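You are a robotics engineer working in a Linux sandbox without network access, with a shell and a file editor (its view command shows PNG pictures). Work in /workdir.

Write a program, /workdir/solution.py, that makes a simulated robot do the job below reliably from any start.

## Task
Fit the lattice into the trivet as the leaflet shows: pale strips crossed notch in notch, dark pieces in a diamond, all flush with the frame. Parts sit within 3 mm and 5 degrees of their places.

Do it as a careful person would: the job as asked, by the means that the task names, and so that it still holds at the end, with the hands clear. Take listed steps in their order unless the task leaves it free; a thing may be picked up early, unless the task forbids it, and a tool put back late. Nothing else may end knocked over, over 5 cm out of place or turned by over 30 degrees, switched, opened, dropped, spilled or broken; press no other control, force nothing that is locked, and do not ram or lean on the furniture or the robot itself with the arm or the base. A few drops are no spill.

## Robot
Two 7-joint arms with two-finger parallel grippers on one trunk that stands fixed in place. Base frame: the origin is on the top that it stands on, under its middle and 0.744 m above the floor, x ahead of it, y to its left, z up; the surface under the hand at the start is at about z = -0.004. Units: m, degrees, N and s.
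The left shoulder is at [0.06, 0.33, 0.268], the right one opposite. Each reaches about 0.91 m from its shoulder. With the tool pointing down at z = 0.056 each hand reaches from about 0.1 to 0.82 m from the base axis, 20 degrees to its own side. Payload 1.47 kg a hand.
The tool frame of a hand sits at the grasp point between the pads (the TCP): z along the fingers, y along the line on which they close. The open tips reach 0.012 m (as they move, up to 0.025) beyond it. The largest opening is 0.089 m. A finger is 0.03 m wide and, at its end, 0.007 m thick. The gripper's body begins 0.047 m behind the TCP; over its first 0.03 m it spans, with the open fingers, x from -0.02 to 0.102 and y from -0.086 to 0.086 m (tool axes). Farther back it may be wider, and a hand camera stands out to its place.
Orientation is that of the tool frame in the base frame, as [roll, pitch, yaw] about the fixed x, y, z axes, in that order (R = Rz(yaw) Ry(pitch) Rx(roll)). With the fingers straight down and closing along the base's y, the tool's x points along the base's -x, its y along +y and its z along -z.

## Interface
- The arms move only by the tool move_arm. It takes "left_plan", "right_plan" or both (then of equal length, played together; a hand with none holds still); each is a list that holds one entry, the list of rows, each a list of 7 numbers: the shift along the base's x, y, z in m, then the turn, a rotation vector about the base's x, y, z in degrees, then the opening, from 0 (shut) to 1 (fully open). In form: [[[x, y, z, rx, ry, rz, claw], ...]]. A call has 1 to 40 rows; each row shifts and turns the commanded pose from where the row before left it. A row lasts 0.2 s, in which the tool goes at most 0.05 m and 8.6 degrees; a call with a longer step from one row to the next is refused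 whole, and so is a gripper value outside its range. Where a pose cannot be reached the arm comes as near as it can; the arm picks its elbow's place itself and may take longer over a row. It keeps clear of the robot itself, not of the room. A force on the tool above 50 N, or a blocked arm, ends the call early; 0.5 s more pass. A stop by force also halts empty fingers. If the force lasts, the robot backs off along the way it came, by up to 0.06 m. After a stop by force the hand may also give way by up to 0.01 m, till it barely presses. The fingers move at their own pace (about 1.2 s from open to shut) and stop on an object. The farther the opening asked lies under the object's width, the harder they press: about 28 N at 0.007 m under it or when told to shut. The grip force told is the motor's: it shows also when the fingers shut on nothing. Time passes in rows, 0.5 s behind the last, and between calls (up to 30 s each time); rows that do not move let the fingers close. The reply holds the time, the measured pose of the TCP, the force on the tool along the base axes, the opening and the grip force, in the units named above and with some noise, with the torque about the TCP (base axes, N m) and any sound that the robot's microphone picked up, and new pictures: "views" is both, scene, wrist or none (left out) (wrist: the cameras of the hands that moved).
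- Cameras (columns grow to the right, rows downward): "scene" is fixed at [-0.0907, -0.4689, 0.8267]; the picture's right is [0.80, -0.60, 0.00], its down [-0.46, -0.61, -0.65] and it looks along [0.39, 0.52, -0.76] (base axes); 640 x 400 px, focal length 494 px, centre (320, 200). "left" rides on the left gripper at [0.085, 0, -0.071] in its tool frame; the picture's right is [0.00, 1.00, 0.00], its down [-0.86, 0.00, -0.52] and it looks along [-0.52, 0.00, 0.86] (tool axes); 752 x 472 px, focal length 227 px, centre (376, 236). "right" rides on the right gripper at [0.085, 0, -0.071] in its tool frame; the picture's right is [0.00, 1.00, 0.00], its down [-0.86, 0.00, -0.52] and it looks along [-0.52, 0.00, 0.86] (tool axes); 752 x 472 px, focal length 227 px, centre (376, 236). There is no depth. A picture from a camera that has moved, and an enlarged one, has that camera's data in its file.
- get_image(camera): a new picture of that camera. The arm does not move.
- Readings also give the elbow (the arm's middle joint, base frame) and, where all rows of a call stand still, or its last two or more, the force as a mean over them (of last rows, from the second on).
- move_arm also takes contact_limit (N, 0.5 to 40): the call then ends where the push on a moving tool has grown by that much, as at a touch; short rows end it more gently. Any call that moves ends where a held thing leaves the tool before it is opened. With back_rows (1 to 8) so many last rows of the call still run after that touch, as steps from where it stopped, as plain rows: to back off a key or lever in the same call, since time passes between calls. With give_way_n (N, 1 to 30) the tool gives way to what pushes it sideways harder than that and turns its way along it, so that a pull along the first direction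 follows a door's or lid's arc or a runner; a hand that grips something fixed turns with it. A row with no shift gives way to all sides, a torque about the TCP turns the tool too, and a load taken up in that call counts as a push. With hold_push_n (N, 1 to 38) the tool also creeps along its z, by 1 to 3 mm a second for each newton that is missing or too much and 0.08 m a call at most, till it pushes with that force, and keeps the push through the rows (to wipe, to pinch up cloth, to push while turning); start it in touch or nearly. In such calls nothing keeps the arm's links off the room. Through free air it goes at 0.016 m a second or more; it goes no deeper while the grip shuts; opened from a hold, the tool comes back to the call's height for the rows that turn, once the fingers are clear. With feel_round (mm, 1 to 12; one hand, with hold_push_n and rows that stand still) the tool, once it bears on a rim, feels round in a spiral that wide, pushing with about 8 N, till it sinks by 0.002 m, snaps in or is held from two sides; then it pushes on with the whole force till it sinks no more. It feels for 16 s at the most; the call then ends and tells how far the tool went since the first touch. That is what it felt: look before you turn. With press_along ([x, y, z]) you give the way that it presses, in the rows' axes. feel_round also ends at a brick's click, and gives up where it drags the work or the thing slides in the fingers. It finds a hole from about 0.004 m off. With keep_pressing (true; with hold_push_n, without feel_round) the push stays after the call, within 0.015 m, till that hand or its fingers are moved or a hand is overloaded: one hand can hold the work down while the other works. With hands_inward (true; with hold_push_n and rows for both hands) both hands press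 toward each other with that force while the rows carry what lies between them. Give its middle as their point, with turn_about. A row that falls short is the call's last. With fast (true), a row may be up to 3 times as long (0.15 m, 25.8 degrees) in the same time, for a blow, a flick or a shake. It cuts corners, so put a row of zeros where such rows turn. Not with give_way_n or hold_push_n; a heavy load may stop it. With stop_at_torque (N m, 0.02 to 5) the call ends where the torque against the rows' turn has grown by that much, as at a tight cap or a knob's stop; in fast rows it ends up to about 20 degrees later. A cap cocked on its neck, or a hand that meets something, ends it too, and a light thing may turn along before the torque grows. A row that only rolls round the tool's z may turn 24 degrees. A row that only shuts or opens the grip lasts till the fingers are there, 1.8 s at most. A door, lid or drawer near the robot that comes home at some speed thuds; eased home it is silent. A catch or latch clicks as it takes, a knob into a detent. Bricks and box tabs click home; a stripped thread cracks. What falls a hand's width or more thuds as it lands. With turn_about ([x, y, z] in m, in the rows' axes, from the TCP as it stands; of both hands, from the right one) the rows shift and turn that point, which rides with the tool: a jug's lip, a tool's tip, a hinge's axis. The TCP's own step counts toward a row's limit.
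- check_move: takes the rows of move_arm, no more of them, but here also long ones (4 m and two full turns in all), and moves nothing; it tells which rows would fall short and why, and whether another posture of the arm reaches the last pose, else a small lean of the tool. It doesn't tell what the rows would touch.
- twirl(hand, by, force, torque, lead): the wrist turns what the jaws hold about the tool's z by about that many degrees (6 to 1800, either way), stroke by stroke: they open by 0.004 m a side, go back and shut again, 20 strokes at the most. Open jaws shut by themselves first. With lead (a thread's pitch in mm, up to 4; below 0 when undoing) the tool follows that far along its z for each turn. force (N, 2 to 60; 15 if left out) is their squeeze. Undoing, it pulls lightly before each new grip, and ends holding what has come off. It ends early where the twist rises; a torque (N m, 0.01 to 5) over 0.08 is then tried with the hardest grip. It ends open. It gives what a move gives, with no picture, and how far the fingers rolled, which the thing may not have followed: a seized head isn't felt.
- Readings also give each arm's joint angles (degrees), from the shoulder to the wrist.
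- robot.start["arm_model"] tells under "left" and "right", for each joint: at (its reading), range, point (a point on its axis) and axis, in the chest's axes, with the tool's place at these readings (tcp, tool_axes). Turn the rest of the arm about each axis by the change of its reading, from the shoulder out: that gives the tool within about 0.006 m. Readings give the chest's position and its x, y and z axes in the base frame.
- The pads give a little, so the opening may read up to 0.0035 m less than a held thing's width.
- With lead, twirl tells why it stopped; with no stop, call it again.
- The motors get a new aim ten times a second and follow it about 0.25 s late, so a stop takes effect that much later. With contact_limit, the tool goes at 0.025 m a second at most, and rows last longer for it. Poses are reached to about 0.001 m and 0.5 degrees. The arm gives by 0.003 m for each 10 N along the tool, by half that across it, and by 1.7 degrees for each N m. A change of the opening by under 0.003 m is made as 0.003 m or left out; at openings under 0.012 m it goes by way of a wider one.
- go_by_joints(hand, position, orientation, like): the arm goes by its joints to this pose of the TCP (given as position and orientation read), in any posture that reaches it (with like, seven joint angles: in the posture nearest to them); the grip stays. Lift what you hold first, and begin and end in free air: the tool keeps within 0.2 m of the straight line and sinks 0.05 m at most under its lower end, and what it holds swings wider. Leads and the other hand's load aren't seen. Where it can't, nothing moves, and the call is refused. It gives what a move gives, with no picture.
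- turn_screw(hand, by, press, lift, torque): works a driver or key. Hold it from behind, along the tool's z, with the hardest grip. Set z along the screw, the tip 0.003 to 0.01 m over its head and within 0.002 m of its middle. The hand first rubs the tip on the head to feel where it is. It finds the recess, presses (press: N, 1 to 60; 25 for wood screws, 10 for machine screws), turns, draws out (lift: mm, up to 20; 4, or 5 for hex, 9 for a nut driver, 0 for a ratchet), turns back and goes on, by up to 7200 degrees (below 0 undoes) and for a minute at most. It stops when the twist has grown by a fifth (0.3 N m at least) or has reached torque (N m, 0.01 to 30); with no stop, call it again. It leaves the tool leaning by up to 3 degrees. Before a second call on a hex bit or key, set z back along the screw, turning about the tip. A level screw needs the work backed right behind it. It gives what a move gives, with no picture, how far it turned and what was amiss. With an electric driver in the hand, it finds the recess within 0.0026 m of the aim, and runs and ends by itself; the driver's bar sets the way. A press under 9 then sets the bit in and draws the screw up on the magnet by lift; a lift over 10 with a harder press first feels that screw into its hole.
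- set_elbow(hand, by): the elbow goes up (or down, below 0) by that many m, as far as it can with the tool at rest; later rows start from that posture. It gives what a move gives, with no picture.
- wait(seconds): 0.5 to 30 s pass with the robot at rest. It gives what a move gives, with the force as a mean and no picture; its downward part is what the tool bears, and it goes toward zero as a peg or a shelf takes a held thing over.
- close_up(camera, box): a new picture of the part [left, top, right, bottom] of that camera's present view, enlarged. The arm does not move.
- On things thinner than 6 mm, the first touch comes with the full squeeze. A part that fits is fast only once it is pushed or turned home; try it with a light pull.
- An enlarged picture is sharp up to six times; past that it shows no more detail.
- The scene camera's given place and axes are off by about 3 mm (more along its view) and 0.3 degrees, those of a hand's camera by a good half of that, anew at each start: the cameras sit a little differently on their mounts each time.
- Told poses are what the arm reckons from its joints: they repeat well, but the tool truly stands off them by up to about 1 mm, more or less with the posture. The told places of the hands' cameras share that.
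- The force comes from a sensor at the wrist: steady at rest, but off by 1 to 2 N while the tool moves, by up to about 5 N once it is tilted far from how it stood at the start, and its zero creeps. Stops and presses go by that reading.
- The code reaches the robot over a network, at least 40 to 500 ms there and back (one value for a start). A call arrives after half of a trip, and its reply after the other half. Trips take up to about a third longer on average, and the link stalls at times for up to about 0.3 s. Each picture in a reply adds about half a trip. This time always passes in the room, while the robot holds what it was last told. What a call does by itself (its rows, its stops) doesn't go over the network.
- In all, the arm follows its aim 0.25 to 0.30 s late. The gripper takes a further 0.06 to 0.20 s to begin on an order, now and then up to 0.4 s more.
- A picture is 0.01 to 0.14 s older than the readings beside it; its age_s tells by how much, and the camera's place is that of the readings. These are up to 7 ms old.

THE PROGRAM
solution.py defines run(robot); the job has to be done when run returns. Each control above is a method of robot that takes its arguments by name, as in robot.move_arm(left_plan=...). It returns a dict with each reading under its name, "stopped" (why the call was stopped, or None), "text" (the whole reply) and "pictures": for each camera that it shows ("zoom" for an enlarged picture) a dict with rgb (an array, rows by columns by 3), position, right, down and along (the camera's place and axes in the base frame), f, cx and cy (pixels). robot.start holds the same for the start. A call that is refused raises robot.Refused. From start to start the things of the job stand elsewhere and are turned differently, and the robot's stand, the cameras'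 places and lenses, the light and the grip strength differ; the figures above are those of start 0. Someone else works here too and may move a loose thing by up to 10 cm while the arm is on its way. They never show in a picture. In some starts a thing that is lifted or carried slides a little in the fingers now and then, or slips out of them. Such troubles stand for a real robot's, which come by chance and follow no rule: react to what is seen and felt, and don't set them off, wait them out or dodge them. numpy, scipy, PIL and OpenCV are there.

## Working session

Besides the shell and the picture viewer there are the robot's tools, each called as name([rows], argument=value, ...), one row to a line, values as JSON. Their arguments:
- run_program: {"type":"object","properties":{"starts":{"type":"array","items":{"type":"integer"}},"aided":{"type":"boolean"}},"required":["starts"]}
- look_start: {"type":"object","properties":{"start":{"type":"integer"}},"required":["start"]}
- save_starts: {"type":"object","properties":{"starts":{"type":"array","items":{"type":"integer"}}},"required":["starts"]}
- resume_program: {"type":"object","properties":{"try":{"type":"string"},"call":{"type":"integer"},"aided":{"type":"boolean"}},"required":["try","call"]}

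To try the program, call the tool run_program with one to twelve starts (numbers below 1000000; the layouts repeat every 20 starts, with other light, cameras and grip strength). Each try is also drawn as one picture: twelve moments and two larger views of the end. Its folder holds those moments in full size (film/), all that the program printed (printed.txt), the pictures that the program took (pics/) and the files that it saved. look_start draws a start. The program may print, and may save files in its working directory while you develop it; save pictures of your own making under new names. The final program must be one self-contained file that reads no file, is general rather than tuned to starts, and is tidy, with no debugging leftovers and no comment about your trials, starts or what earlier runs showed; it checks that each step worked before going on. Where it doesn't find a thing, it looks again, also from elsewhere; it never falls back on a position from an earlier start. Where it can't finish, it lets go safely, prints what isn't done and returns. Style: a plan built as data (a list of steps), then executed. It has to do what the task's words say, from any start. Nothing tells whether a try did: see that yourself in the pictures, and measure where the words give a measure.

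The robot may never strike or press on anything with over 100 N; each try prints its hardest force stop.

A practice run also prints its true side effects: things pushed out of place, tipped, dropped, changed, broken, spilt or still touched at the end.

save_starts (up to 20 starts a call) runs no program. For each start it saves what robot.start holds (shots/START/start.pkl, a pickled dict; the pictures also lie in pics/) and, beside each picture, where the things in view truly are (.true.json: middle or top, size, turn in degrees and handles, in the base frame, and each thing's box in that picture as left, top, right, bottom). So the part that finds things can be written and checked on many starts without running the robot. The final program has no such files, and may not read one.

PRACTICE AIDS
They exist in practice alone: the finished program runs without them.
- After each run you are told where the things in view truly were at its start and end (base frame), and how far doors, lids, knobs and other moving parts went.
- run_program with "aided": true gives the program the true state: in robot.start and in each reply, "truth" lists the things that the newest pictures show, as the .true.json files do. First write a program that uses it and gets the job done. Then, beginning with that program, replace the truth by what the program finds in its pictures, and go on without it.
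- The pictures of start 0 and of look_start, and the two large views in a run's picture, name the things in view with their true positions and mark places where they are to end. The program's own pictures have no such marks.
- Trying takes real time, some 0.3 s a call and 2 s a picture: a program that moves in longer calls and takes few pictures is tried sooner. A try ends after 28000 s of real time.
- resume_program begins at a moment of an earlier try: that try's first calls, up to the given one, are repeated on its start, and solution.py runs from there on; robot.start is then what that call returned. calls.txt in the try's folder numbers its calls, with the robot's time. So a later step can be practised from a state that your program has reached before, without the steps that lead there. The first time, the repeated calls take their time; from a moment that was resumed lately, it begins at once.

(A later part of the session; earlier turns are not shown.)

```bash
cd /workdir && cat src/c_vision.py src/c_world.py
```

```text
# ---------------------------------------------------------------- pictures

BRIGHTER = np.array([0.5, 0.7, 0.0])
AGAINST_BOARD = {"strip": np.array([0.6, 0.4, -0.9]), "piece": np.array([0.9, 0.0, -1.15])}


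def warmth(colours):
    return (colours[..., 0] - colours[..., 2]) / (colours[..., 0] + colours[..., 2] + 10)


def camera_axes(picture):
    told = np.column_stack([picture[name] for name in ("right", "down", "along")])
    return Rotation.from_matrix(told).as_matrix()


class View:
    """A picture of a hand's camera, with the pose that the tool had."""

    def __init__(self, picture, hand):
        axes = camera_axes(picture) @ CAMERA_AXES.T
        self.tool = pose(axes, picture["position"] - axes @ hand.told_camera)
        self.hand = hand
        self.focal = picture["f"]
        self.centre = np.array([picture["cx"], picture["cy"]])
        self.rgb = cv2.GaussianBlur(picture["rgb"].astype(np.float32), (0, 0), 0.8) * hand.gains
        self.free = np.ones(self.rgb.shape[:2], np.uint8)
        for lump in gripper_lumps(hand.width):
            local = carry(np.linalg.inv(hand.mount), lump)
            corners = self.pixels(local).clip(-2e4, 2e4).astype(np.int32)
            cv2.fillConvexPoly(self.free, cv2.convexHull(corners), 0)

    @property
    def camera(self):
        return self.tool @ self.hand.mount

    def pixels(self, local):
        return local[..., :2] / np.maximum(local[..., 2:], 0.005) * self.focal + self.centre

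    def project(self, points):
        return self.pixels(carry(np.linalg.inv(self.camera), points))

    def colours(self, pixels):
        where = (pixels - 0.5).astype(np.float32)
        return cv2.remap(self.rgb, where, None, cv2.INTER_LINEAR, borderMode=cv2.BORDER_REPLICATE)

    def shows(self, pixels):
        """Which pixels lie in the picture and beside the gripper."""
        size = np.array(self.free.shape[::-1])
        index = pixels.clip(0, size - 1).astype(int)
        inside = ((pixels > 2) & (pixels < size - 2)).all(-1)
        return inside & (self.free[index[..., 1], index[..., 0]] > 0)


@dataclass
class Fit:
    """Fitted parameters, with the model's edge points in view and which of them matched."""
    step: np.ndarray
    points: np.ndarray
    matched: np.ndarray

    @property
    def support(self):
        return self.matched.sum() / max(len(self.matched), 25)

    def support_at_ends(self, half_length):
        """The support at the worse of a bar's ends; an end out of sight counts as fair."""
        ends = [self.matched[side * self.points[:, 0] > half_length - 4 * MM] for side in (-1, 1)]
        return min((end.sum() + 2.4) / (len(end) + 4) for end in ends)


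def visible_edges(view, shape, placed, contrast, hidden):
    """A shape's edge points in a view, with their pixels, outward normals there and depths."""
    eye = np.linalg.inv(placed)[:3, 3]
    points, along, outward = shape.edges(eye, contrast is not None)
    local = carry(placed, points)
    pixels = view.pixels(local)
    tangent = view.pixels(carry(placed, points + along * 1e-4)) - pixels
    normal = tangent[:, ::-1] * [1, -1] / (np.linalg.norm(tangent, axis=1, keepdims=True) + 1e-12)
    away = view.pixels(carry(placed, points + outward * 1e-4)) - pixels
    normal *= np.where((normal * away).sum(1, keepdims=True) < 0, -1, 1)
    keep = view.shows(pixels)
    if hidden is not None:
        keep[keep] = ~hidden(carry(view.camera, local[keep]), view.camera[:3, 3])
    return points[keep], pixels[keep], normal[keep], local[keep, 2]


def match_edges(view, shape, placed, reach, contrast, hidden):
    """Looks across each model edge for an edge in the picture.

    Returns the model points, the normals of the planes of sight through the edges that
    were found, and which points found one. With a contrast, only a change of colour
    in that sense counts.
    """
    points, pixels, normal, depth = visible_edges(view, shape, placed, contrast, hidden)
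    if len(points) == 0:
        return points, points, np.zeros(0, bool)
    span = np.maximum(reach * view.focal / depth, 2.0)[:, None]
    limit = math.ceil(span.max()) + 1
    steps = np.arange(-limit, limit + 0.1, 0.5)
    profiles = view.colours(pixels[:, None] + normal[:, None] * steps[:, None])
    change = (profiles[:, :-4] - profiles[:, 4:]) / (profiles.mean((1, 2), keepdims=True) + 40)
    strength = np.linalg.norm(change, axis=2) if contrast is None else change @ contrast
    left, middle, right = strength[:, :-2], strength[:, 1:-1], strength[:, 2:]
    steps = steps[3:-3]
    peaks = (middle >= left) & (middle > right) & (middle > 0.035) & (np.abs(steps) <= span)
    merit = np.where(peaks, np.sqrt(np.abs(middle)) * np.exp(-(steps / span) ** 2), 0)
    pick = np.arange(len(points)), merit.argmax(1)
    bend = np.minimum(left[pick] - 2 * middle[pick] + right[pick], -1e-6)
    offset = steps[pick[1]] + (0.25 * (left[pick] - right[pick]) / bend).clip(-0.25, 0.25)
    found = pixels + normal * offset[:, None] - view.centre
    planes = np.column_stack([normal, -(normal * found).sum(1) / view.focal])
    return points, planes / np.linalg.norm(planes, axis=1, keepdims=True), merit[pick] > 0


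def align(views, shape, place, spread, reaches, contrast=None, hidden=None, start=None):
    """Fits parameters so that the shape's edges fall on those of the views.

    place(step, view) is the shape's pose in that view's camera. The parameters are
    expected within their spread of zero, and edges are sought within each reach (mm) in turn.
    """
    spread = np.maximum(spread, 1e-4)
    step = np.zeros(len(spread)) if start is None else np.array(start, float)
    for reach in reaches:
        matches = [match_edges(view, shape, place(step, view), reach * MM, contrast, hidden) for view in views]

        def misses(trial):
            return np.concatenate([(carry(place(trial, view), points[found]) * planes[found]).sum(1)
                                   for view, (points, planes, found) in zip(views, matches)]) / MM

        noise = max(reach / 3, 0.2)
        slopes = np.column_stack([(misses(step + 0.01 * e) - misses(step)) / 0.01 for e in np.eye(len(step))])
        for _ in range(4):
            miss = misses(step)
            weighted = slopes.T / (noise ** 2 + miss ** 2) / 2
            step = step - np.linalg.solve(weighted @ slopes + np.diag(spread ** -2),
                                          weighted @ miss + step / spread ** 2)
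    matched = np.concatenate([found for _, _, found in matches])
    matched[matched] = np.abs(misses(step)) < 0.6 * reaches[-1]
    return Fit(step, np.vstack([points for points, _, _ in matches]), matched)


def locate(views, shape, guess, spread, reaches, contrast=None, hidden=None, slack=0.0):
    """Refines a shape's pose in the base frame; each camera may be off sideways by the slack (mm)."""
    offsets = {view: 6 + 2 * index for index, view in enumerate(views)} if slack else {}

    def place(step, view):
        offset = step[offsets[view]:][:2] if slack else (0, 0)
        return between(view.camera, shift(offset[0] * MM, offset[1] * MM) @ guess @ nudge(step))

    fit = align(views, shape, place, [*spread, *[slack] * 2 * len(offsets)], reaches, contrast, hidden)
    return guess @ nudge(fit.step), fit


class Grid:
    """Square cells on a level plane, onto which views are laid."""

    def __init__(self, origin, half, cell):
        self.origin, self.cell = origin, cell
        self.xs, self.ys = (np.arange(-size, size, cell) for size in half)

    def points(self, z=0.0):
        xs, ys = np.meshgrid(self.xs, self.ys, indexing="ij")
        return carry(self.origin, np.stack([xs, ys, np.full_like(xs, z)], -1))

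    def pose_at(self, index, yaw, z=0.0):
        return self.origin @ shift(self.xs[index[0]], self.ys[index[1]], z) @ spin(z=yaw)

    def ruler(self, radius, yaw):
        """Distances along and across a direction for a square patch of cells."""
        count = math.ceil(radius / self.cell)
        xs, ys = np.mgrid[-count:count + 1, -count:count + 1] * self.cell
        cos, sin = math.cos(math.radians(yaw)), math.sin(math.radians(yaw))
        return np.abs(xs * cos + ys * sin), np.abs(ys * cos - xs * sin)


def correlate(image, weights):
    return cv2.filter2D(image.astype(np.float32), -1, weights.astype(np.float32), borderType=cv2.BORDER_CONSTANT)


def spot_frame(view):
    """A first guess of the frame: a wooden square with blue all round it."""
    grid = Grid(shift(0.38, 0, FRAME_HEIGHT * MM), (0.33, 0.45), 0.003)
    pixels = view.project(grid.points())
    wood = ((warmth(view.colours(pixels)) - 0.05) / 0.15).clip(0, 1)
    wood = np.where(view.shows(pixels), wood, 0.5)
    best = (-np.inf, None)
    for yaw in range(-45, 45, 3):
        ring = np.maximum(*grid.ruler(0.21, yaw)) / (FRAME_OUTER * MM)
        inside, around = (ring > 0.7) & (ring < 1), (ring > 1) & (ring < 1.3)
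        score = correlate(wood, inside / inside.sum() - around / around.sum())
        index = np.unravel_index(score.argmax(), score.shape)
        best = max(best, (score[index], grid.pose_at(index, yaw)), key=lambda entry: entry[0])
    return best[1]


# ---------------------------------------------------------------- the kit and its loose parts

PALE = 1.25
BOARD_TINT = np.array([0.92, 1.0, 1.05], np.float32)


@dataclass(eq=False)
class Part:
    """A strip or a piece; its pose is in the frame's axes, or in the tool's while it is held."""
    kind: str
    place: np.ndarray
    support: float = 1.0
    fallen: bool = False

    @property
    def upright(self):
        return abs(self.place[2, 2]) > 0.8


class Kit:
    """The models of the kit's parts at the size that was measured."""

    def __init__(self, unit):
        self.unit = unit
        self.rim = Rim(unit)
        self.walls = frame_points(unit)
        self.solid = {"strip": strip_solid(unit), "piece": piece_solid(unit)}
        self.half_length = {"strip": STRIP_LENGTH / 2 * unit, "piece": PIECE_LENGTH / 2 * unit}
        self.half_height = HEIGHT / 2 * unit
        self.half_thick = THICK / 2 * unit
        self.board = -FRAME_HEIGHT * unit

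    def before_board(self, points, eye):
        """Which points (in the frame's axes) are seen against the bare board."""
        flat = points.reshape(-1, 3)
        rays = flat - eye

        def landing(z):
            return np.abs(eye + rays * ((z - eye[2]) / rays[:, 2:]))[:, :2] / self.unit

        clear = (landing(self.board) < np.array(BOARD_HALF) - 2).all(1)
        for z in np.linspace(self.board, 0, 4):
            clear &= landing(z).max(1) > FRAME_OUTER + 1.5
        return clear.reshape(points.shape[:-1])

    def spine(self, part):
        half = self.half_length[part.kind] - self.half_thick
        return carry(part.place, np.outer(np.linspace(-half, half, round(half / MM)), [1, 0, 0]))

    def section(self, part):
        """Half the width and half the height of a part as it lies."""
        return np.abs(between(levelled(part.place), part.place)[1:3, 1:3]) @ (self.half_thick, self.half_height)

    def overlaps(self, part, others):
        """Whether a part claims the same room as one of the others."""
        for other in others:
            inside = np.abs(carry(np.linalg.inv(other.place), self.spine(part)))
            room = np.array([self.half_length[other.kind], self.half_thick, self.half_height]) + 3 * MM
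            if (inside < room).all(1).mean() > 0.3:
                return True
        return False


def off_board(kit, frame):
    """A test for points of the base frame that an eye does not see against the bare board."""
    to_frame = np.linalg.inv(frame)
    return lambda points, eye: ~kit.before_board(carry(to_frame, points), carry(to_frame, eye))


def board_colour(kit, frame, views):
    points = Grid(np.eye(4), np.array(BOARD_HALF) * kit.unit, 0.012).points(kit.board)
    colours = []
    for view in views:
        pixels = view.project(carry(frame, points))
        usable = view.shows(pixels) & kit.before_board(points, between(frame, view.camera)[:3, 3])
        colours.append(view.colours(pixels)[usable])
    colours = np.vstack(colours)
    return np.median(colours[warmth(colours) <= np.median(warmth(colours))], axis=0)


def wood_on_board(kit, frame, views, grid, height):
    """Per cell, whether all views that could see the board through it see wood instead."""
    points = grid.points(kit.board + height)
    wood = np.full(points.shape[:2], np.nan)
    for view in views:
        pixels = view.project(carry(frame, points))
        usable = view.shows(pixels) & kit.before_board(points, between(frame, view.camera)[:3, 3])
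        if usable.sum() > 500:
            warm = warmth(view.colours(pixels))
            share = ((warm - np.percentile(warm[usable], 35) - 0.07) / 0.12).clip(0, 1)
            wood = np.fmin(wood, np.where(usable, share, np.nan))
    return wood


def bar_peaks(grid, wood, half_length, half_width):
    """Scores, cells and directions at which a bar of that size stands out, best first."""
    known, wood = np.isfinite(wood), np.nan_to_num(wood)
    best, best_yaw = np.zeros(wood.shape), np.zeros(wood.shape)
    for yaw in np.arange(0, 180, 0.15 / half_length):
        along, across = grid.ruler(half_length + 0.015, yaw)
        core = (along < half_length - 2 * MM) & (across < half_width - MM)
        sides = (along < half_length) & (np.abs(across - half_width - 4.5 * MM) < 2 * MM)
        ends = (np.abs(along - half_length - 5 * MM) < 3 * MM) & (across < half_width)
        filled = correlate(wood, core / core.sum()) / correlate(known, core / core.sum()).clip(0.6)
        score = filled - correlate(wood, 0.55 * sides / sides.sum() + 0.25 * ends / ends.sum())
        best_yaw[score > best] = yaw
        best = np.maximum(best, score)
    peaks = map(tuple, np.argwhere((best > 0.45) & (best >= cv2.dilate(best, np.ones((7, 7))))))
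    return sorted(((best[index], index, best_yaw[index]) for index in peaks), reverse=True)


def outline_fit(kit, frame, views, part, reaches, slack=0.0):
    """The part after fitting its outline against the board."""
    spread = [3, 3, 0.2, 0.1, 0.5, 4] if part.upright else [3, 1, 3, 1, 4, 2]
    found, fit = locate(views, kit.solid[part.kind], frame @ part.place, spread, reaches,
                        AGAINST_BOARD[part.kind], off_board(kit, frame), slack)
    support = min(2 * fit.support - 0.95, fit.support_at_ends(kit.half_length[part.kind]) + 0.15)
    return Part(part.kind, between(frame, found), support)


def best_views(views, points, count=3):
    """The views that show most of the points, from nearest by."""
    def merit(view):
        return view.shows(view.project(points)).mean() / np.linalg.norm(points.mean(0) - view.camera[:3, 3])

    return sorted(views, key=merit, reverse=True)[:count]


def paleness(kit, frame, views, part):
    """How bright the part's top is against the board."""
    top = kit.spine(part) + UP * (kit.half_height if part.upright else kit.half_thick)
    ratios = []
    for view in views:
        pixels = view.project(carry(frame, top))
        ratios += list(view.colours(pixels[None])[0, view.shows(pixels), 1] / board_colour(kit, frame, [view])[1])
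    return np.median(ratios) if ratios else np.nan


def with_notches_right(kit, frame, views, strip):
    """The strip's pose, turned over if its notches are on the other edge."""
    def gaps(side):
        points = box((-PITCH, 0, PITCH), (0,), (side * (HEIGHT / 2 - 1.5),))[:, None] + box((0, -9, 9), (0,), (0,))
        changes = []
        for view in views:
            pixels = view.project(carry(frame @ strip.place, points * kit.unit))
            colours = view.colours(pixels)
            change = np.linalg.norm(colours[:, 1:] - colours[:, :1], axis=2).min(1) / colours[:, 1:].mean((1, 2))
            changes += list(change[view.shows(pixels).all(1)])
        return np.median(changes) if changes else 0.0

    if strip.upright:
        top = np.sign(strip.place[2, 2])
        right = (gaps(top) > 0.15) == (top > 0)
    else:
        right = gaps(1) > gaps(-1)
    return strip if right else Part("strip", strip.place @ spin(x=180), strip.support)


def parts_on_board(kit, frame, views, middle, half):
    """The strips and pieces that the views show on the board, within a rectangle."""
    grid = Grid(shift(*middle), half, 1.5 * MM)
    stances = [(kit.half_thick, kit.half_height, np.eye(4)), (kit.half_height, kit.half_thick, spin(x=90))]
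    woods = [wood_on_board(kit, frame, views, grid, 1.6 * half_height) for _, half_height, _ in stances]
    parts = []
    for kind in ("strip", "piece"):
        candidates = []
        for wood, (half_width, half_height, stance) in zip(woods, stances):
            for score, index, yaw in bar_peaks(grid, wood, kit.half_length[kind], half_width)[:30]:
                part = Part(kind, grid.pose_at(index, yaw, kit.board + half_height + MM) @ stance)
                sure = parts + [other for _, other in candidates if other.support > 0.85]
                near = best_views(views, carry(frame, kit.spine(part)))
                if kit.overlaps(part, sure) or (paleness(kit, frame, near, part) > PALE) != (kind == "strip"):
                    continue
                if kind == "strip":
                    part = with_notches_right(kit, frame, near, outline_fit(kit, frame, near, part, (5, 4, 3), 0.7))
                part = outline_fit(kit, frame, near, part, (5, 4, 3, 2, 2), 0.7)
                candidates.append((part.support + score / 2, part))
        for _, part in sorted(candidates, key=lambda candidate: -candidate[0]):
            on_board = (np.abs(part.place[:2, 3]) < np.array(BOARD_HALF) * kit.unit - 4 * MM).all()
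            if part.support > 0.65 and on_board and not kit.overlaps(part, parts):
                parts.append(part)
    return parts


def held_pose(kit, view, kind, held, doubt):
    """The pose of a held part in the tool's axes, from its outline against the board.

    The doubt (mm) is how far the part may lie along the fingers from where it is thought to be.
    """
    hand, pinch = view.hand, shift(z=TIP - 0.004)
    spread = [doubt * (0.5 if kind == "strip" else 0.15), 0.4, 2, 0, 0.1, 0.3]

    def moved(step):
        return pinch @ nudge(step) @ between(pinch, held)

    fit = align([view], kit.solid[kind], lambda step, _: between(hand.mount, moved(step)),
                spread, (2 + doubt, 2, 1.5, 1, 0.7), AGAINST_BOARD[kind], off_board(kit, hand.frame))
    print('held', fit.step.round(2), round(fit.support, 2), round(fit.support_at_ends(kit.half_length[kind]), 2), len(fit.matched))
    return moved(fit.step)
```

```bash
cd /workdir && cat src/c_xstray.py; cat dev/sum.py dev/lint.py dev/x_resume.py; ls runs | tail -20; df -h /workdir | tail -1
```

```text
# ---------------------------------------------------------------- parts that have fallen

SURFACES = ("table", "board", "wall", "rim", "floor", "strip", "piece")
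BINS = 40


def square(half, *heights):
    return box((-half, half), (-half, half), heights)


def expected_surfaces(kit, frame, view, known):
    """For each pixel, the index of the surface that it would show if only the known parts were there."""
    def covers(points):
        mask = np.zeros(view.free.shape, np.uint8)
        corners = (view.project(carry(frame, points)).clip(-2e4, 2e4) - 0.5) * 8
        return cv2.fillConvexPoly(mask, cv2.convexHull(corners.astype(np.int32)), 1, shift=3) > 0

    board = box(*(np.linspace(-half, half, 20) * kit.unit for half in BOARD_HALF), (kit.board,))
    inner, outer = FRAME_INNER * kit.unit, FRAME_OUTER * kit.unit
    mouth = covers(square(inner, 0))
    layers = [("board", covers(board[carry(between(view.camera, frame), board)[:, 2] > 0.02])),
              ("wall", covers(square(outer, 0, kit.board))),
              ("rim", covers(square(outer, 0)) & ~mouth),
              ("floor", covers(square(inner, -2 * kit.half_height)) & mouth)]
    for tops, kind in itertools.product((False, True), ("strip", "piece")):
        for lump in (carry(p.place, lump) for p in known if p.kind == kind for lump in kit.solid[kind].lumps):
            layers.append((kind, covers(lump[lump[:, 2] > lump[:, 2].mean()] if tops else lump)))
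    surfaces = np.zeros(view.free.shape, np.uint8)
    for name, mask in layers:
        surfaces[mask] = SURFACES.index(name)
    return surfaces


def colour_bins(rgb):
    red, green, blue = np.log(rgb + 8).transpose(2, 0, 1)
    shares = np.array([(green - 2.6) / 3.1, (red - green + 0.4) / 1.25, (green - blue + 0.4) / 1.4])
    return np.ravel_multi_index((shares * BINS).astype(int), (BINS,) * 3, mode="clip")


def surface_colours(kit, frame, views, known):
    """The log likelihood of each colour on each of the surfaces, as these views show them."""
    counts = np.zeros((len(SURFACES), BINS ** 3))
    for view in views:
        surfaces = expected_surfaces(kit, frame, view, known)
        inner = (cv2.morphologyEx(surfaces, cv2.MORPH_GRADIENT, np.ones((5, 5))) == 0) & (view.free > 0)
        np.add.at(counts, (surfaces[inner], colour_bins(view.rgb)[inner]), 1)
    counts = gaussian_filter(counts.reshape(-1, BINS, BINS, BINS), (0, 1.5, 1, 1)).reshape(counts.shape)
    return np.log(counts / (counts.sum(1, keepdims=True) + 1) + 2e-5).astype(np.float32)


def odds_of(kind, colours, view, surfaces):
    """For each pixel, from -1 to 1, whether it shows such a part rather than what is expected there."""
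    likely = colours[:, colour_bins(view.rgb)]
    near = [cv2.dilate((surfaces == index).astype(np.uint8), np.ones((7, 7))) for index in range(len(SURFACES))]
    odds = likely[SURFACES.index(kind)] - np.where(near, likely, -np.inf).max(0)
    return cv2.medianBlur(odds.clip(-1, 1), 5) * view.free


def odds_at(view, odds, points):
    pixels = view.project(points).astype(np.float32) - 0.5
    return cv2.remap(odds, pixels, None, cv2.INTER_LINEAR, borderMode=cv2.BORDER_CONSTANT)


def bar_axes(bars):
    """The axes of bars that are given as x, y, z, roll, pitch and yaw."""
    return Rotation.from_euler("xyz", bars[..., 3:], degrees=True).as_matrix()


def bar_scores(frame, odds, half, bars):
    """The odds summed over each bar's silhouettes; a bar that is clearly seen edge-on gets about 1."""
    along = np.linspace(-0.98, 0.98, 16)
    samples = np.vstack([box(along, (-1, 1), (-0.85, 0, 0.85)), box(along, (0,), (-1, 1))])
    axes = frame[:3, :3] @ bar_axes(bars)
    middles = carry(frame, bars[:, :3])
    points = middles[:, None] + samples * half @ axes.transpose(0, 2, 1)
    total = 0
    for view in odds:
        sight = np.einsum("nij,ni->nj", axes, view.camera[:3, 3] - middles)
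        facing = (sight @ np.trunc(samples).T / np.linalg.norm(sight, axis=1, keepdims=True)).clip(0)
        total += (odds_at(view, odds[view], points) * facing).sum(1)
    return total / len(along) / len(odds)


def bar_through(kit, frame, odds, kind, seeds):
    """The part that best covers the odds, bred from bars through pairs of seed points."""
    half = np.array([kit.half_length[kind], kit.half_thick, kit.half_height])
    chance = np.random.default_rng(0)
    a, b = chance.choice(seeds, (2, 1500))
    yaws = np.degrees(np.arctan2(b[:, 1] - a[:, 1], b[:, 0] - a[:, 0]))
    bars = np.column_stack([(a + b) / 2, chance.uniform(0, 180, len(a)), chance.normal(0, 0.5 / half[0], len(a)), yaws])
    scatter = np.array([MM, MM, MM, 6, 0.06 / half[0], 0.06 / half[0]])
    for size in np.geomspace(4, 0.3, 15):
        best = bars[np.argsort(-bar_scores(frame, odds, half, bars))[:40]]
        bars = np.vstack([best, best.repeat(15, 0) + chance.normal(0, size * scatter, (600, 6))])
    return Part(kind, pose(bar_axes(best[0]), best[0, :3]), bar_scores(frame, odds, half, best[:1])[0], fallen=True)


def fallen_part(kit, frame, views, known, kind):
    """A part of that kind besides the known ones, wherever and however it lies; None if none shows."""
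    def odds_in(near, colours):
        return {view: odds_of(kind, colours, view, expected_surfaces(kit, frame, view, known)) for view in near}

    odds = odds_in(views, surface_colours(kit, frame, views, known))
    grid = Grid(np.eye(4), np.array(BOARD_HALF) * kit.unit + 0.02, 0.004)
    cells = np.vstack([grid.points(z) for z in np.arange(kit.board - 0.006, 0.02, 0.0045)])
    votes = sum(odds_at(view, odds[view], carry(frame, cells)) for view in views)
    votes += cv2.blur(votes.clip(0), (3, 3))
    finds = []
    for _ in range(4):
        around = np.linalg.norm(cells - cells.reshape(-1, 3)[votes.argmax()], axis=2) < 2 * kit.half_length[kind]
        seeds = cells[around][np.argsort(-votes[around])[:60]]
        near = best_views(views, carry(frame, seeds), 5)
        finds.append((bar_through(kit, frame, {view: odds[view] for view in near}, kind, seeds), near))
        votes[around] = -np.inf
    part, near = max(finds, key=lambda find: find[0].support)
    print('fallen', kind, [round(f[0].support, 2) for f in finds])
    if part.support < 0.3:
        return None
    odds = odds_in(near, surface_colours(kit, frame, near, [*known, part]))
    part = bar_through(kit, frame, odds, kind, kit.spine(part))
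    fits = [locate(near, kit.solid[kind], frame @ part.place @ spin(x=roll), [2, 2, 2, 15, 4, 4], (3, 2, 2, 1.5, 1, 1),
                   slack=0.5) for roll in (-20, 0, 20, 160, 180, 200)]
    part.place = between(frame, max(fits, key=lambda entry: entry[1].support)[0])
    return part
"""one line per try + troubles"""
import sys,re,glob
for pat in sys.argv[1:]:
  for d in sorted(glob.glob(f'/workdir/runs/{pat}*'),key=lambda d:int(d.split('start')[-1])):
    try: L=open(d+'/out.txt').read().splitlines()
    except FileNotFoundError: print(d,'no out'); continue
    steps=[l for l in L if '] =====' in l]
    rounds=[l for l in L if '] round' in l]; pr=[l for l in L if 'pressed' in l]
    print('##',d.split('/')[-1],'steps',len(steps),'presses',len(pr),'last',L[-1][:70] if L else '')
    cur=''
    for l in L:
        if '] =====' in l: cur=l.split('===== ')[1]
        if re.search('TROUBLE|REFUSED|Error|not done|NOTE|pick touched',l) or ('STOPPED' in l and 'it sank' not in l) or ('] round' in l and 'sank' not in l): print('   ',cur,'|',l.split('; the commanded')[0][:130])
"""undefined names / attributes and unused definitions in dev/sol.py"""
import ast,builtins,sys,collections,re
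src=open(sys.argv[1] if len(sys.argv)>1 else '/workdir/dev/sol.py').read(); t=ast.parse(src)
import symtable
top=symtable.symtable(src,'s','exec'); g={s.get_name() for s in top.get_symbols() if s.is_assigned() or s.is_imported() or s.is_namespace()}
def walk(tb):
    for s in tb.get_symbols():
        if s.is_global() and s.is_referenced() and s.get_name() not in g and not hasattr(builtins,s.get_name()): print('undefined',s.get_name(),'in',tb.get_name())
    for c in tb.get_children(): walk(c)
walk(top)
defs=set(); 
for n in ast.walk(t):
    if isinstance(n,ast.FunctionDef): defs.add(n.name)
    if isinstance(n,ast.Attribute) and isinstance(n.ctx,ast.Store): defs.add(n.attr)
    if isinstance(n,ast.AnnAssign): defs.add(n.target.id)
import numpy as np,cv2,math,itertools,functools,scipy.ndimage as ndi
from scipy.spatial.transform import Rotation
from scipy.spatial import cKDTree
known=set().union(*map(dir,(np,np.ndarray,np.linalg,np.add,cv2,math,itertools,functools,Rotation,list,dict,str,set,ndi,cKDTree)))|{'equations','neighbors','simplices','move_arm','close_up','start','Refused','check_move','go_by_joints','set_elbow','wait','get_image','default_rng','choice','uniform','normal','suppress','elements','exc_info'}
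for n in ast.walk(t):
    if isinstance(n,ast.Attribute) and n.attr not in defs|known: print('unknown attribute',n.attr,n.lineno)
for d in sorted(defs|g):
    if len(re.findall(r'\b'+d+r'\b',src))<2 and not d.startswith('__') and d!='run': print('unused',d)
for i,l in enumerate(src.splitlines(),1):
    if len(l)>120 and 'print(' not in l: print('long',i)

_job_init = Job.__init__
def _resumed_init(self, robot, plan):
    robot.start = dict(robot.wait(seconds=0.5))
    robot.start['pictures'] = {c: robot.get_image(camera=c)['pictures'][c] for c in ('left', 'right', 'scene')}
    _job_init(self, robot, plan)
    self.done = plan[:DONE]
Job.__init__ = _resumed_init
_carry_out = Job.carry_out
Job.carry_out = lambda self, step: None if step in self.done else _carry_out(self, step)
023_start39
024_start22
024_start26
024_start27
024_start34
024_start39
025_start26
025_start34
026_start34
027_start34
028_start34
029_start34
030_start40
030_start41
030_start42
030_start43
030_start44
030_start45
030_start47
030_start48
/dev/vda        252G  6.4G   75G   8% /
```

```bash
cd /workdir && cp -r src /tmp/src_030 && python3 dev/sum.py 030 | cut -c1-150 | head -170
```

```text
## 030_start40 steps 14 presses 9 last [827] pressed [-0.3]
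    lower strip 3 | [109] NOTE injected slip at row 1 of 14
    lower strip 3 | [110] TROUBLE injected slip
    upper strip 1 | [170] NOTE injected slip at row 7 of 11
    upper strip 1 | [171] TROUBLE injected slip
    upper strip 1 | [209] NOTE fallen strip [ 6. 37.  2.] [ 91.  -0. 177.] 2.2
    upper strip 1 | [209] NOTE fetch [ -65.    0.   19.    0. -180.   -0.] 0.029091331703837174 42.3
    upper strip 1 | [219] TROUBLE a part had to be brought into the open first
    upper strip 3 | [304] pick touched 0.2
    left piece 4 | [410] NOTE injected slip at row 5 of 11
    left piece 4 | [411] TROUBLE injected slip
    left piece 4 | [443] TROUBLE the part is no longer where it was
    left piece 4 | [481] NOTE fallen piece [-35. -73.  -1.] [  75.  -26. -149.] 1.84
    left piece 4 | [481] NOTE fetch [  20.    0.   29. -180.    0.   -0.] 0.029873642261820633 42.5
    left piece 4 | [491] TROUBLE a part had to be brought into the open first
    left piece 4 | [523] TROUBLE the part is no longer where it was
    right piece 2 | [600] NOTE injected slip at row 1 of 3
    right piece 2 | [601] TROUBLE injected slip
    right piece 2 | [634] TROUBLE the part is no longer where it was
    right piece 4 | [715] NOTE injected slip at row 6 of 19
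    right piece 4 | [716] TROUBLE injected slip
    right piece 4 | [754] NOTE fallen piece [ 22. -89.   3.] [  91.   -1. -142.] 1.84
    right piece 4 | [754] NOTE fetch [  -0.    0.   22. -180.    0.    0.] 0.029099913118583655 47.2
    right piece 4 | [757] pick touched -0.9
    right piece 4 | [764] TROUBLE a part had to be brought into the open first
    right piece 4 | [801] pick touched 0.3
## 030_start41 steps 14 presses 14 last [715] pressed [-0.4]
    upper strip 2 | [155] NOTE injected slip at row 2 of 11
    upper strip 2 | [156] TROUBLE injected slip
    upper strip 3 | [218] NOTE injected slip at row 6 of 10
    upper strip 3 | [219] TROUBLE injected slip
    upper strip 3 | [256] pick touched 0.4
    upper strip 3 | [261] STOPPED stopped in row 3 (left hand): the held thing left the tool
    upper strip 3 | [261] TROUBLE the part slipped out of the fingers
    upper strip 3 | [356] TROUBLE the part is not flush in its seat
    upper strip 3 | [395] NOTE fallen strip [-2. 46.  4.] [-180.   -4.  180.] 1.29
    left piece 4 | [492] NOTE injected slip at row 5 of 15
    left piece 4 | [493] TROUBLE injected slip
    right piece 1 | [551] NOTE injected slip at row 13 of 24
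    right piece 1 | [552] TROUBLE injected slip
    right piece 3 | [631] NOTE injected slip at row 11 of 18
    right piece 3 | [632] TROUBLE injected slip
    right piece 4 | [687] pick touched 0.5
## 030_start42 steps 14 presses 11 last [1130] pressed [-0.2]
    lower strip 1 | [65] NOTE injected slip at row 0 of 14
    lower strip 1 | [66] TROUBLE injected slip
    upper strip 3 | [233] NOTE injected slip at row 6 of 10
    upper strip 3 | [234] TROUBLE injected slip
    upper strip 3 | [268] pick touched 9.2
    upper strip 3 | [268] TROUBLE the fingers met something on the way down
    upper strip 3 | [302] pick touched 9.0
    upper strip 3 | [302] TROUBLE the fingers met something on the way down
    upper strip 3 | [336] pick touched 7.8
    upper strip 3 | [336] TROUBLE the fingers met something on the way down
    upper strip 3 | [366] NOTE fetch [  0.  -0.  28. 180.  -0.   0.] 0.015816792572294975 66.9
    upper strip 3 | [368] TROUBLE the part is no longer where it was
    upper strip 3 | [398] NOTE fetch [  0.   0.  28. 180.  -0.   0.] 0.0158178262691577 75.7
    upper strip 3 | [400] TROUBLE the part is no longer where it was
    upper strip 3 | [430] NOTE fetch [  0.   0.  28. 180.  -0.  -0.] 0.01581862226912905 72.1
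    upper strip 3 | [432] TROUBLE the part is no longer where it was
    upper strip 3 | [466] pick touched 9.2
    upper strip 3 | [466] TROUBLE the fingers met something on the way down
    upper strip 3 | [504] NOTE fallen strip [  1. 115.  -3.] [-179.   -0.   -0.] 1.53
    upper strip 3 | [504] NOTE fetch [  0.  -0.  28. 180.  -0.   0.] 0.01625170451152641 28.6
    upper strip 3 | [514] TROUBLE a part had to be brought into the open first
    left piece 2 | [606] NOTE injected slip at row 1 of 7
    left piece 2 | [607] TROUBLE injected slip
    left piece 2 | [645] NOTE fallen piece [53. -2.  3.] [-84.  -5. -97.] 2.42
    left piece 2 | [645] NOTE fetch [  12.    0.   24. -180.    0.   -0.] 0.029120841743250442 43.7
    left piece 2 | [650] TROUBLE the fingers did not close on the part
    left piece 2 | [688] NOTE fallen piece [46. -3.  3.] [89. -0. 83.] 2.47
    left piece 2 | [688] NOTE fetch [ -19.    0.   19.   -0. -180.   -0.] 0.02868853505357072 45.7
    left piece 2 | [698] TROUBLE a part had to be brought into the open first
    right piece 2 | [815] NOTE injected slip at row 13 of 16
    right piece 2 | [816] TROUBLE injected slip
    right piece 2 | [854] NOTE fallen piece [  8. -70.   3.] [  94.    0. -133.] 2.12
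    right piece 2 | [854] NOTE fetch [   0.   -0.   23. -180.    0.   -0.] 0.02897440687719364 49.1
    right piece 2 | [865] TROUBLE a part had to be brought into the open first
    right piece 3 | [922] pick touched 0.5
    right piece 3 | [938] NOTE injected slip at row 1 of 8
    right piece 3 | [939] TROUBLE injected slip
    right piece 3 | [974] TROUBLE the part is no longer where it was
    right piece 3 | [1011] pick touched 0.8
    right piece 4 | [1048] NOTE fetch [ 12.   0.  20.   0. 180.   0.] 0.02874528356447984 40.6
    right piece 4 | [1065] TROUBLE a part had to be brought into the open first
    right piece 4 | [1101] pick touched 0.7
## 030_start43 steps 14 presses 8 last [781] pressed [0.1]
    lower strip 1 | [65] NOTE injected slip at row 8 of 14
    lower strip 1 | [66] TROUBLE injected slip
    lower strip 1 | [104] NOTE fallen strip [13. 54. -4.] [-96.  -7. 128.] 1.98
    lower strip 1 | [104] NOTE fetch [  -0.   -0.   20.    0. -180.    0.] 0.030077246153027627 38.0
    lower strip 1 | [115] TROUBLE a part had to be brought into the open first
    lower strip 3 | [196] pick touched 0.1
    upper strip 3 | [283] NOTE injected slip at row 1 of 11
    upper strip 3 | [284] TROUBLE injected slip
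    left piece 2 | [367] NOTE injected slip at row 6 of 10
    left piece 2 | [368] TROUBLE injected slip
    left piece 2 | [406] NOTE fallen piece [ 42. -12.  11.] [-180.   -0.  -61.] 1.07
    left piece 2 | [406] NOTE fetch [   0.    0.   25. -180.    0.   -0.] 0.016185075349016417 18.1
    left piece 2 | [416] TROUBLE a part had to be brought into the open first
    left piece 4 | [492] NOTE injected slip at row 6 of 10
    left piece 4 | [493] TROUBLE injected slip
    left piece 4 | [531] NOTE fallen piece [-58. -66.  -2.] [ 107.   28. -146.] 1.96
    left piece 4 | [531] NOTE fetch [ -20.    0.   30. -180.    0.    0.] 0.03043673565192688 42.5
    left piece 4 | [541] TROUBLE a part had to be brought into the open first
    right piece 3 | [639] NOTE injected slip at row 3 of 10
    right piece 3 | [640] TROUBLE injected slip
    right piece 3 | [677] pick touched 0.4
    right piece 4 | [703] NOTE fetch [  -0.    0.   22. -127.  127.    0.] 0.06766320108421123 40.1
    right piece 4 | [719] TROUBLE a part had to be brought into the open first
    right piece 4 | [755] pick touched 0.8
## 030_start44 steps 14 presses 7 last [1008] Not done: right piece 4 (the part is no longer where it was)
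    lower strip 1 | [65] NOTE injected slip at row 7 of 14
    lower strip 1 | [66] TROUBLE injected slip
    lower strip 1 | [104] NOTE fallen strip [ 9. 67. -2.] [ 93.   8. -60.] 2.09
    lower strip 1 | [104] NOTE fetch [ -0.   0.  19. 180.  -0.  -0.] 0.03038365749528127 38.6
    lower strip 1 | [115] TROUBLE a part had to be brought into the open first
    lower strip 3 | [196] pick touched -0.3
    upper strip 2 | [259] NOTE injected slip at row 2 of 11
    upper strip 2 | [260] TROUBLE injected slip
    left piece 2 | [365] NOTE injected slip at row 5 of 19
    left piece 2 | [366] TROUBLE injected slip
    left piece 2 | [404] NOTE fallen piece [  18. -195.  -19.] [60. -0. 54.] 1.41
    right piece 1 | [471] pick touched 0.1
    right piece 2 | [507] pick touched 0.5
    right piece 3 | [545] pick touched 0.3
    right piece 3 | [562] NOTE injected slip at row 7 of 11
    right piece 3 | [563] TROUBLE injected slip
    right piece 3 | [601] NOTE fallen piece [-16.  18.  -4.] [ 88.  31. 159.] 2.41
    right piece 3 | [601] NOTE fallen piece [  19. -195.  -17.] [60. -0. 54.] 1.32
    right piece 3 | [601] NOTE fetch [ -21.    0.   33.    0. -180.    0.] 0.03028896701570532 45.2
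    right piece 3 | [611] TROUBLE a part had to be brought into the open first
    right piece 3 | [649] NOTE fallen piece [  19. -195.  -16.] [ 120.    0. -126.] 1.36
    right piece 3 | [654] TROUBLE the part is no longer where it was
    right piece 3 | [691] pick touched -0.2
    right piece 4 | [720] TROUBLE the part is no longer where it was
    right piece 4 | [752] TROUBLE the part is no longer where it was
    right piece 4 | [784] TROUBLE the part is no longer where it was
    right piece 4 | [816] TROUBLE the part is no longer where it was
    right piece 4 | [848] TROUBLE the part is no longer where it was
    right piece 4 | [880] TROUBLE the part is no longer where it was
    right piece 4 | [912] TROUBLE the part is no longer where it was
    right piece 4 | [944] TROUBLE the part is no longer where it was
    right piece 4 | [976] TROUBLE the part is no longer where it was
    right piece 4 | [1008] TROUBLE the part is no longer where it was
## 030_start45 steps 14 presses 7 last [949] Not done: right piece 4 (the right hand did not get where it sho
    lower strip 2 | [87] NOTE injected slip at row 7 of 14
    lower strip 2 | [88] TROUBLE injected slip
    lower strip 2 | [126] NOTE fallen strip [-8. 75.  3.] [ 91.   0. -45.] 2.06
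    lower strip 2 | [126] NOTE fetch [  13.    0.   19. -180.    0.   -0.] 0.02948730874329923 38.9
    lower strip 2 | [136] TROUBLE a part had to be brought into the open first
    lower strip 3 | [195] pick touched -0.6
    upper strip 1 | [233] NOTE injected slip at row 0 of 12
    upper strip 1 | [234] TROUBLE injected slip
    left piece 2 | [363] NOTE injected slip at row 16 of 19
    left piece 2 | [364] TROUBLE injected slip
    left piece 2 | [402] NOTE fallen piece [32. 68. -4.] [ 75.  25. 145.] 2.08
    left piece 2 | [402] NOTE fetch [-16.   0.  31.  -0. 180.   0.] 0.03027828228402537 44.3
    left piece 2 | [409] TROUBLE the part slipped out of the fingers
    left piece 4 | [488] NOTE injected slip at row 4 of 14
    left piece 4 | [489] TROUBLE injected slip
    right piece 3 | [584] pick touched 0.4
    right piece 4 | [610] NOTE fetch [  0.   0.  22. 127. 127.  -0.] 0.06723649099690343 40.4
    right piece 4 | [625] TROUBLE a part had to be brought into the open first
    right piece 4 | [661] TROUBLE the right hand did not get where it should
    right piece 4 | [697] TROUBLE the right hand did not get where it should
    right piece 4 | [733] TROUBLE the right hand did not get where it should
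    right piece 4 | [769] TROUBLE the right hand did not get where it should
    right piece 4 | [805] TROUBLE the right hand did not get where it should
    right piece 4 | [841] TROUBLE the right hand did not get where it should
```

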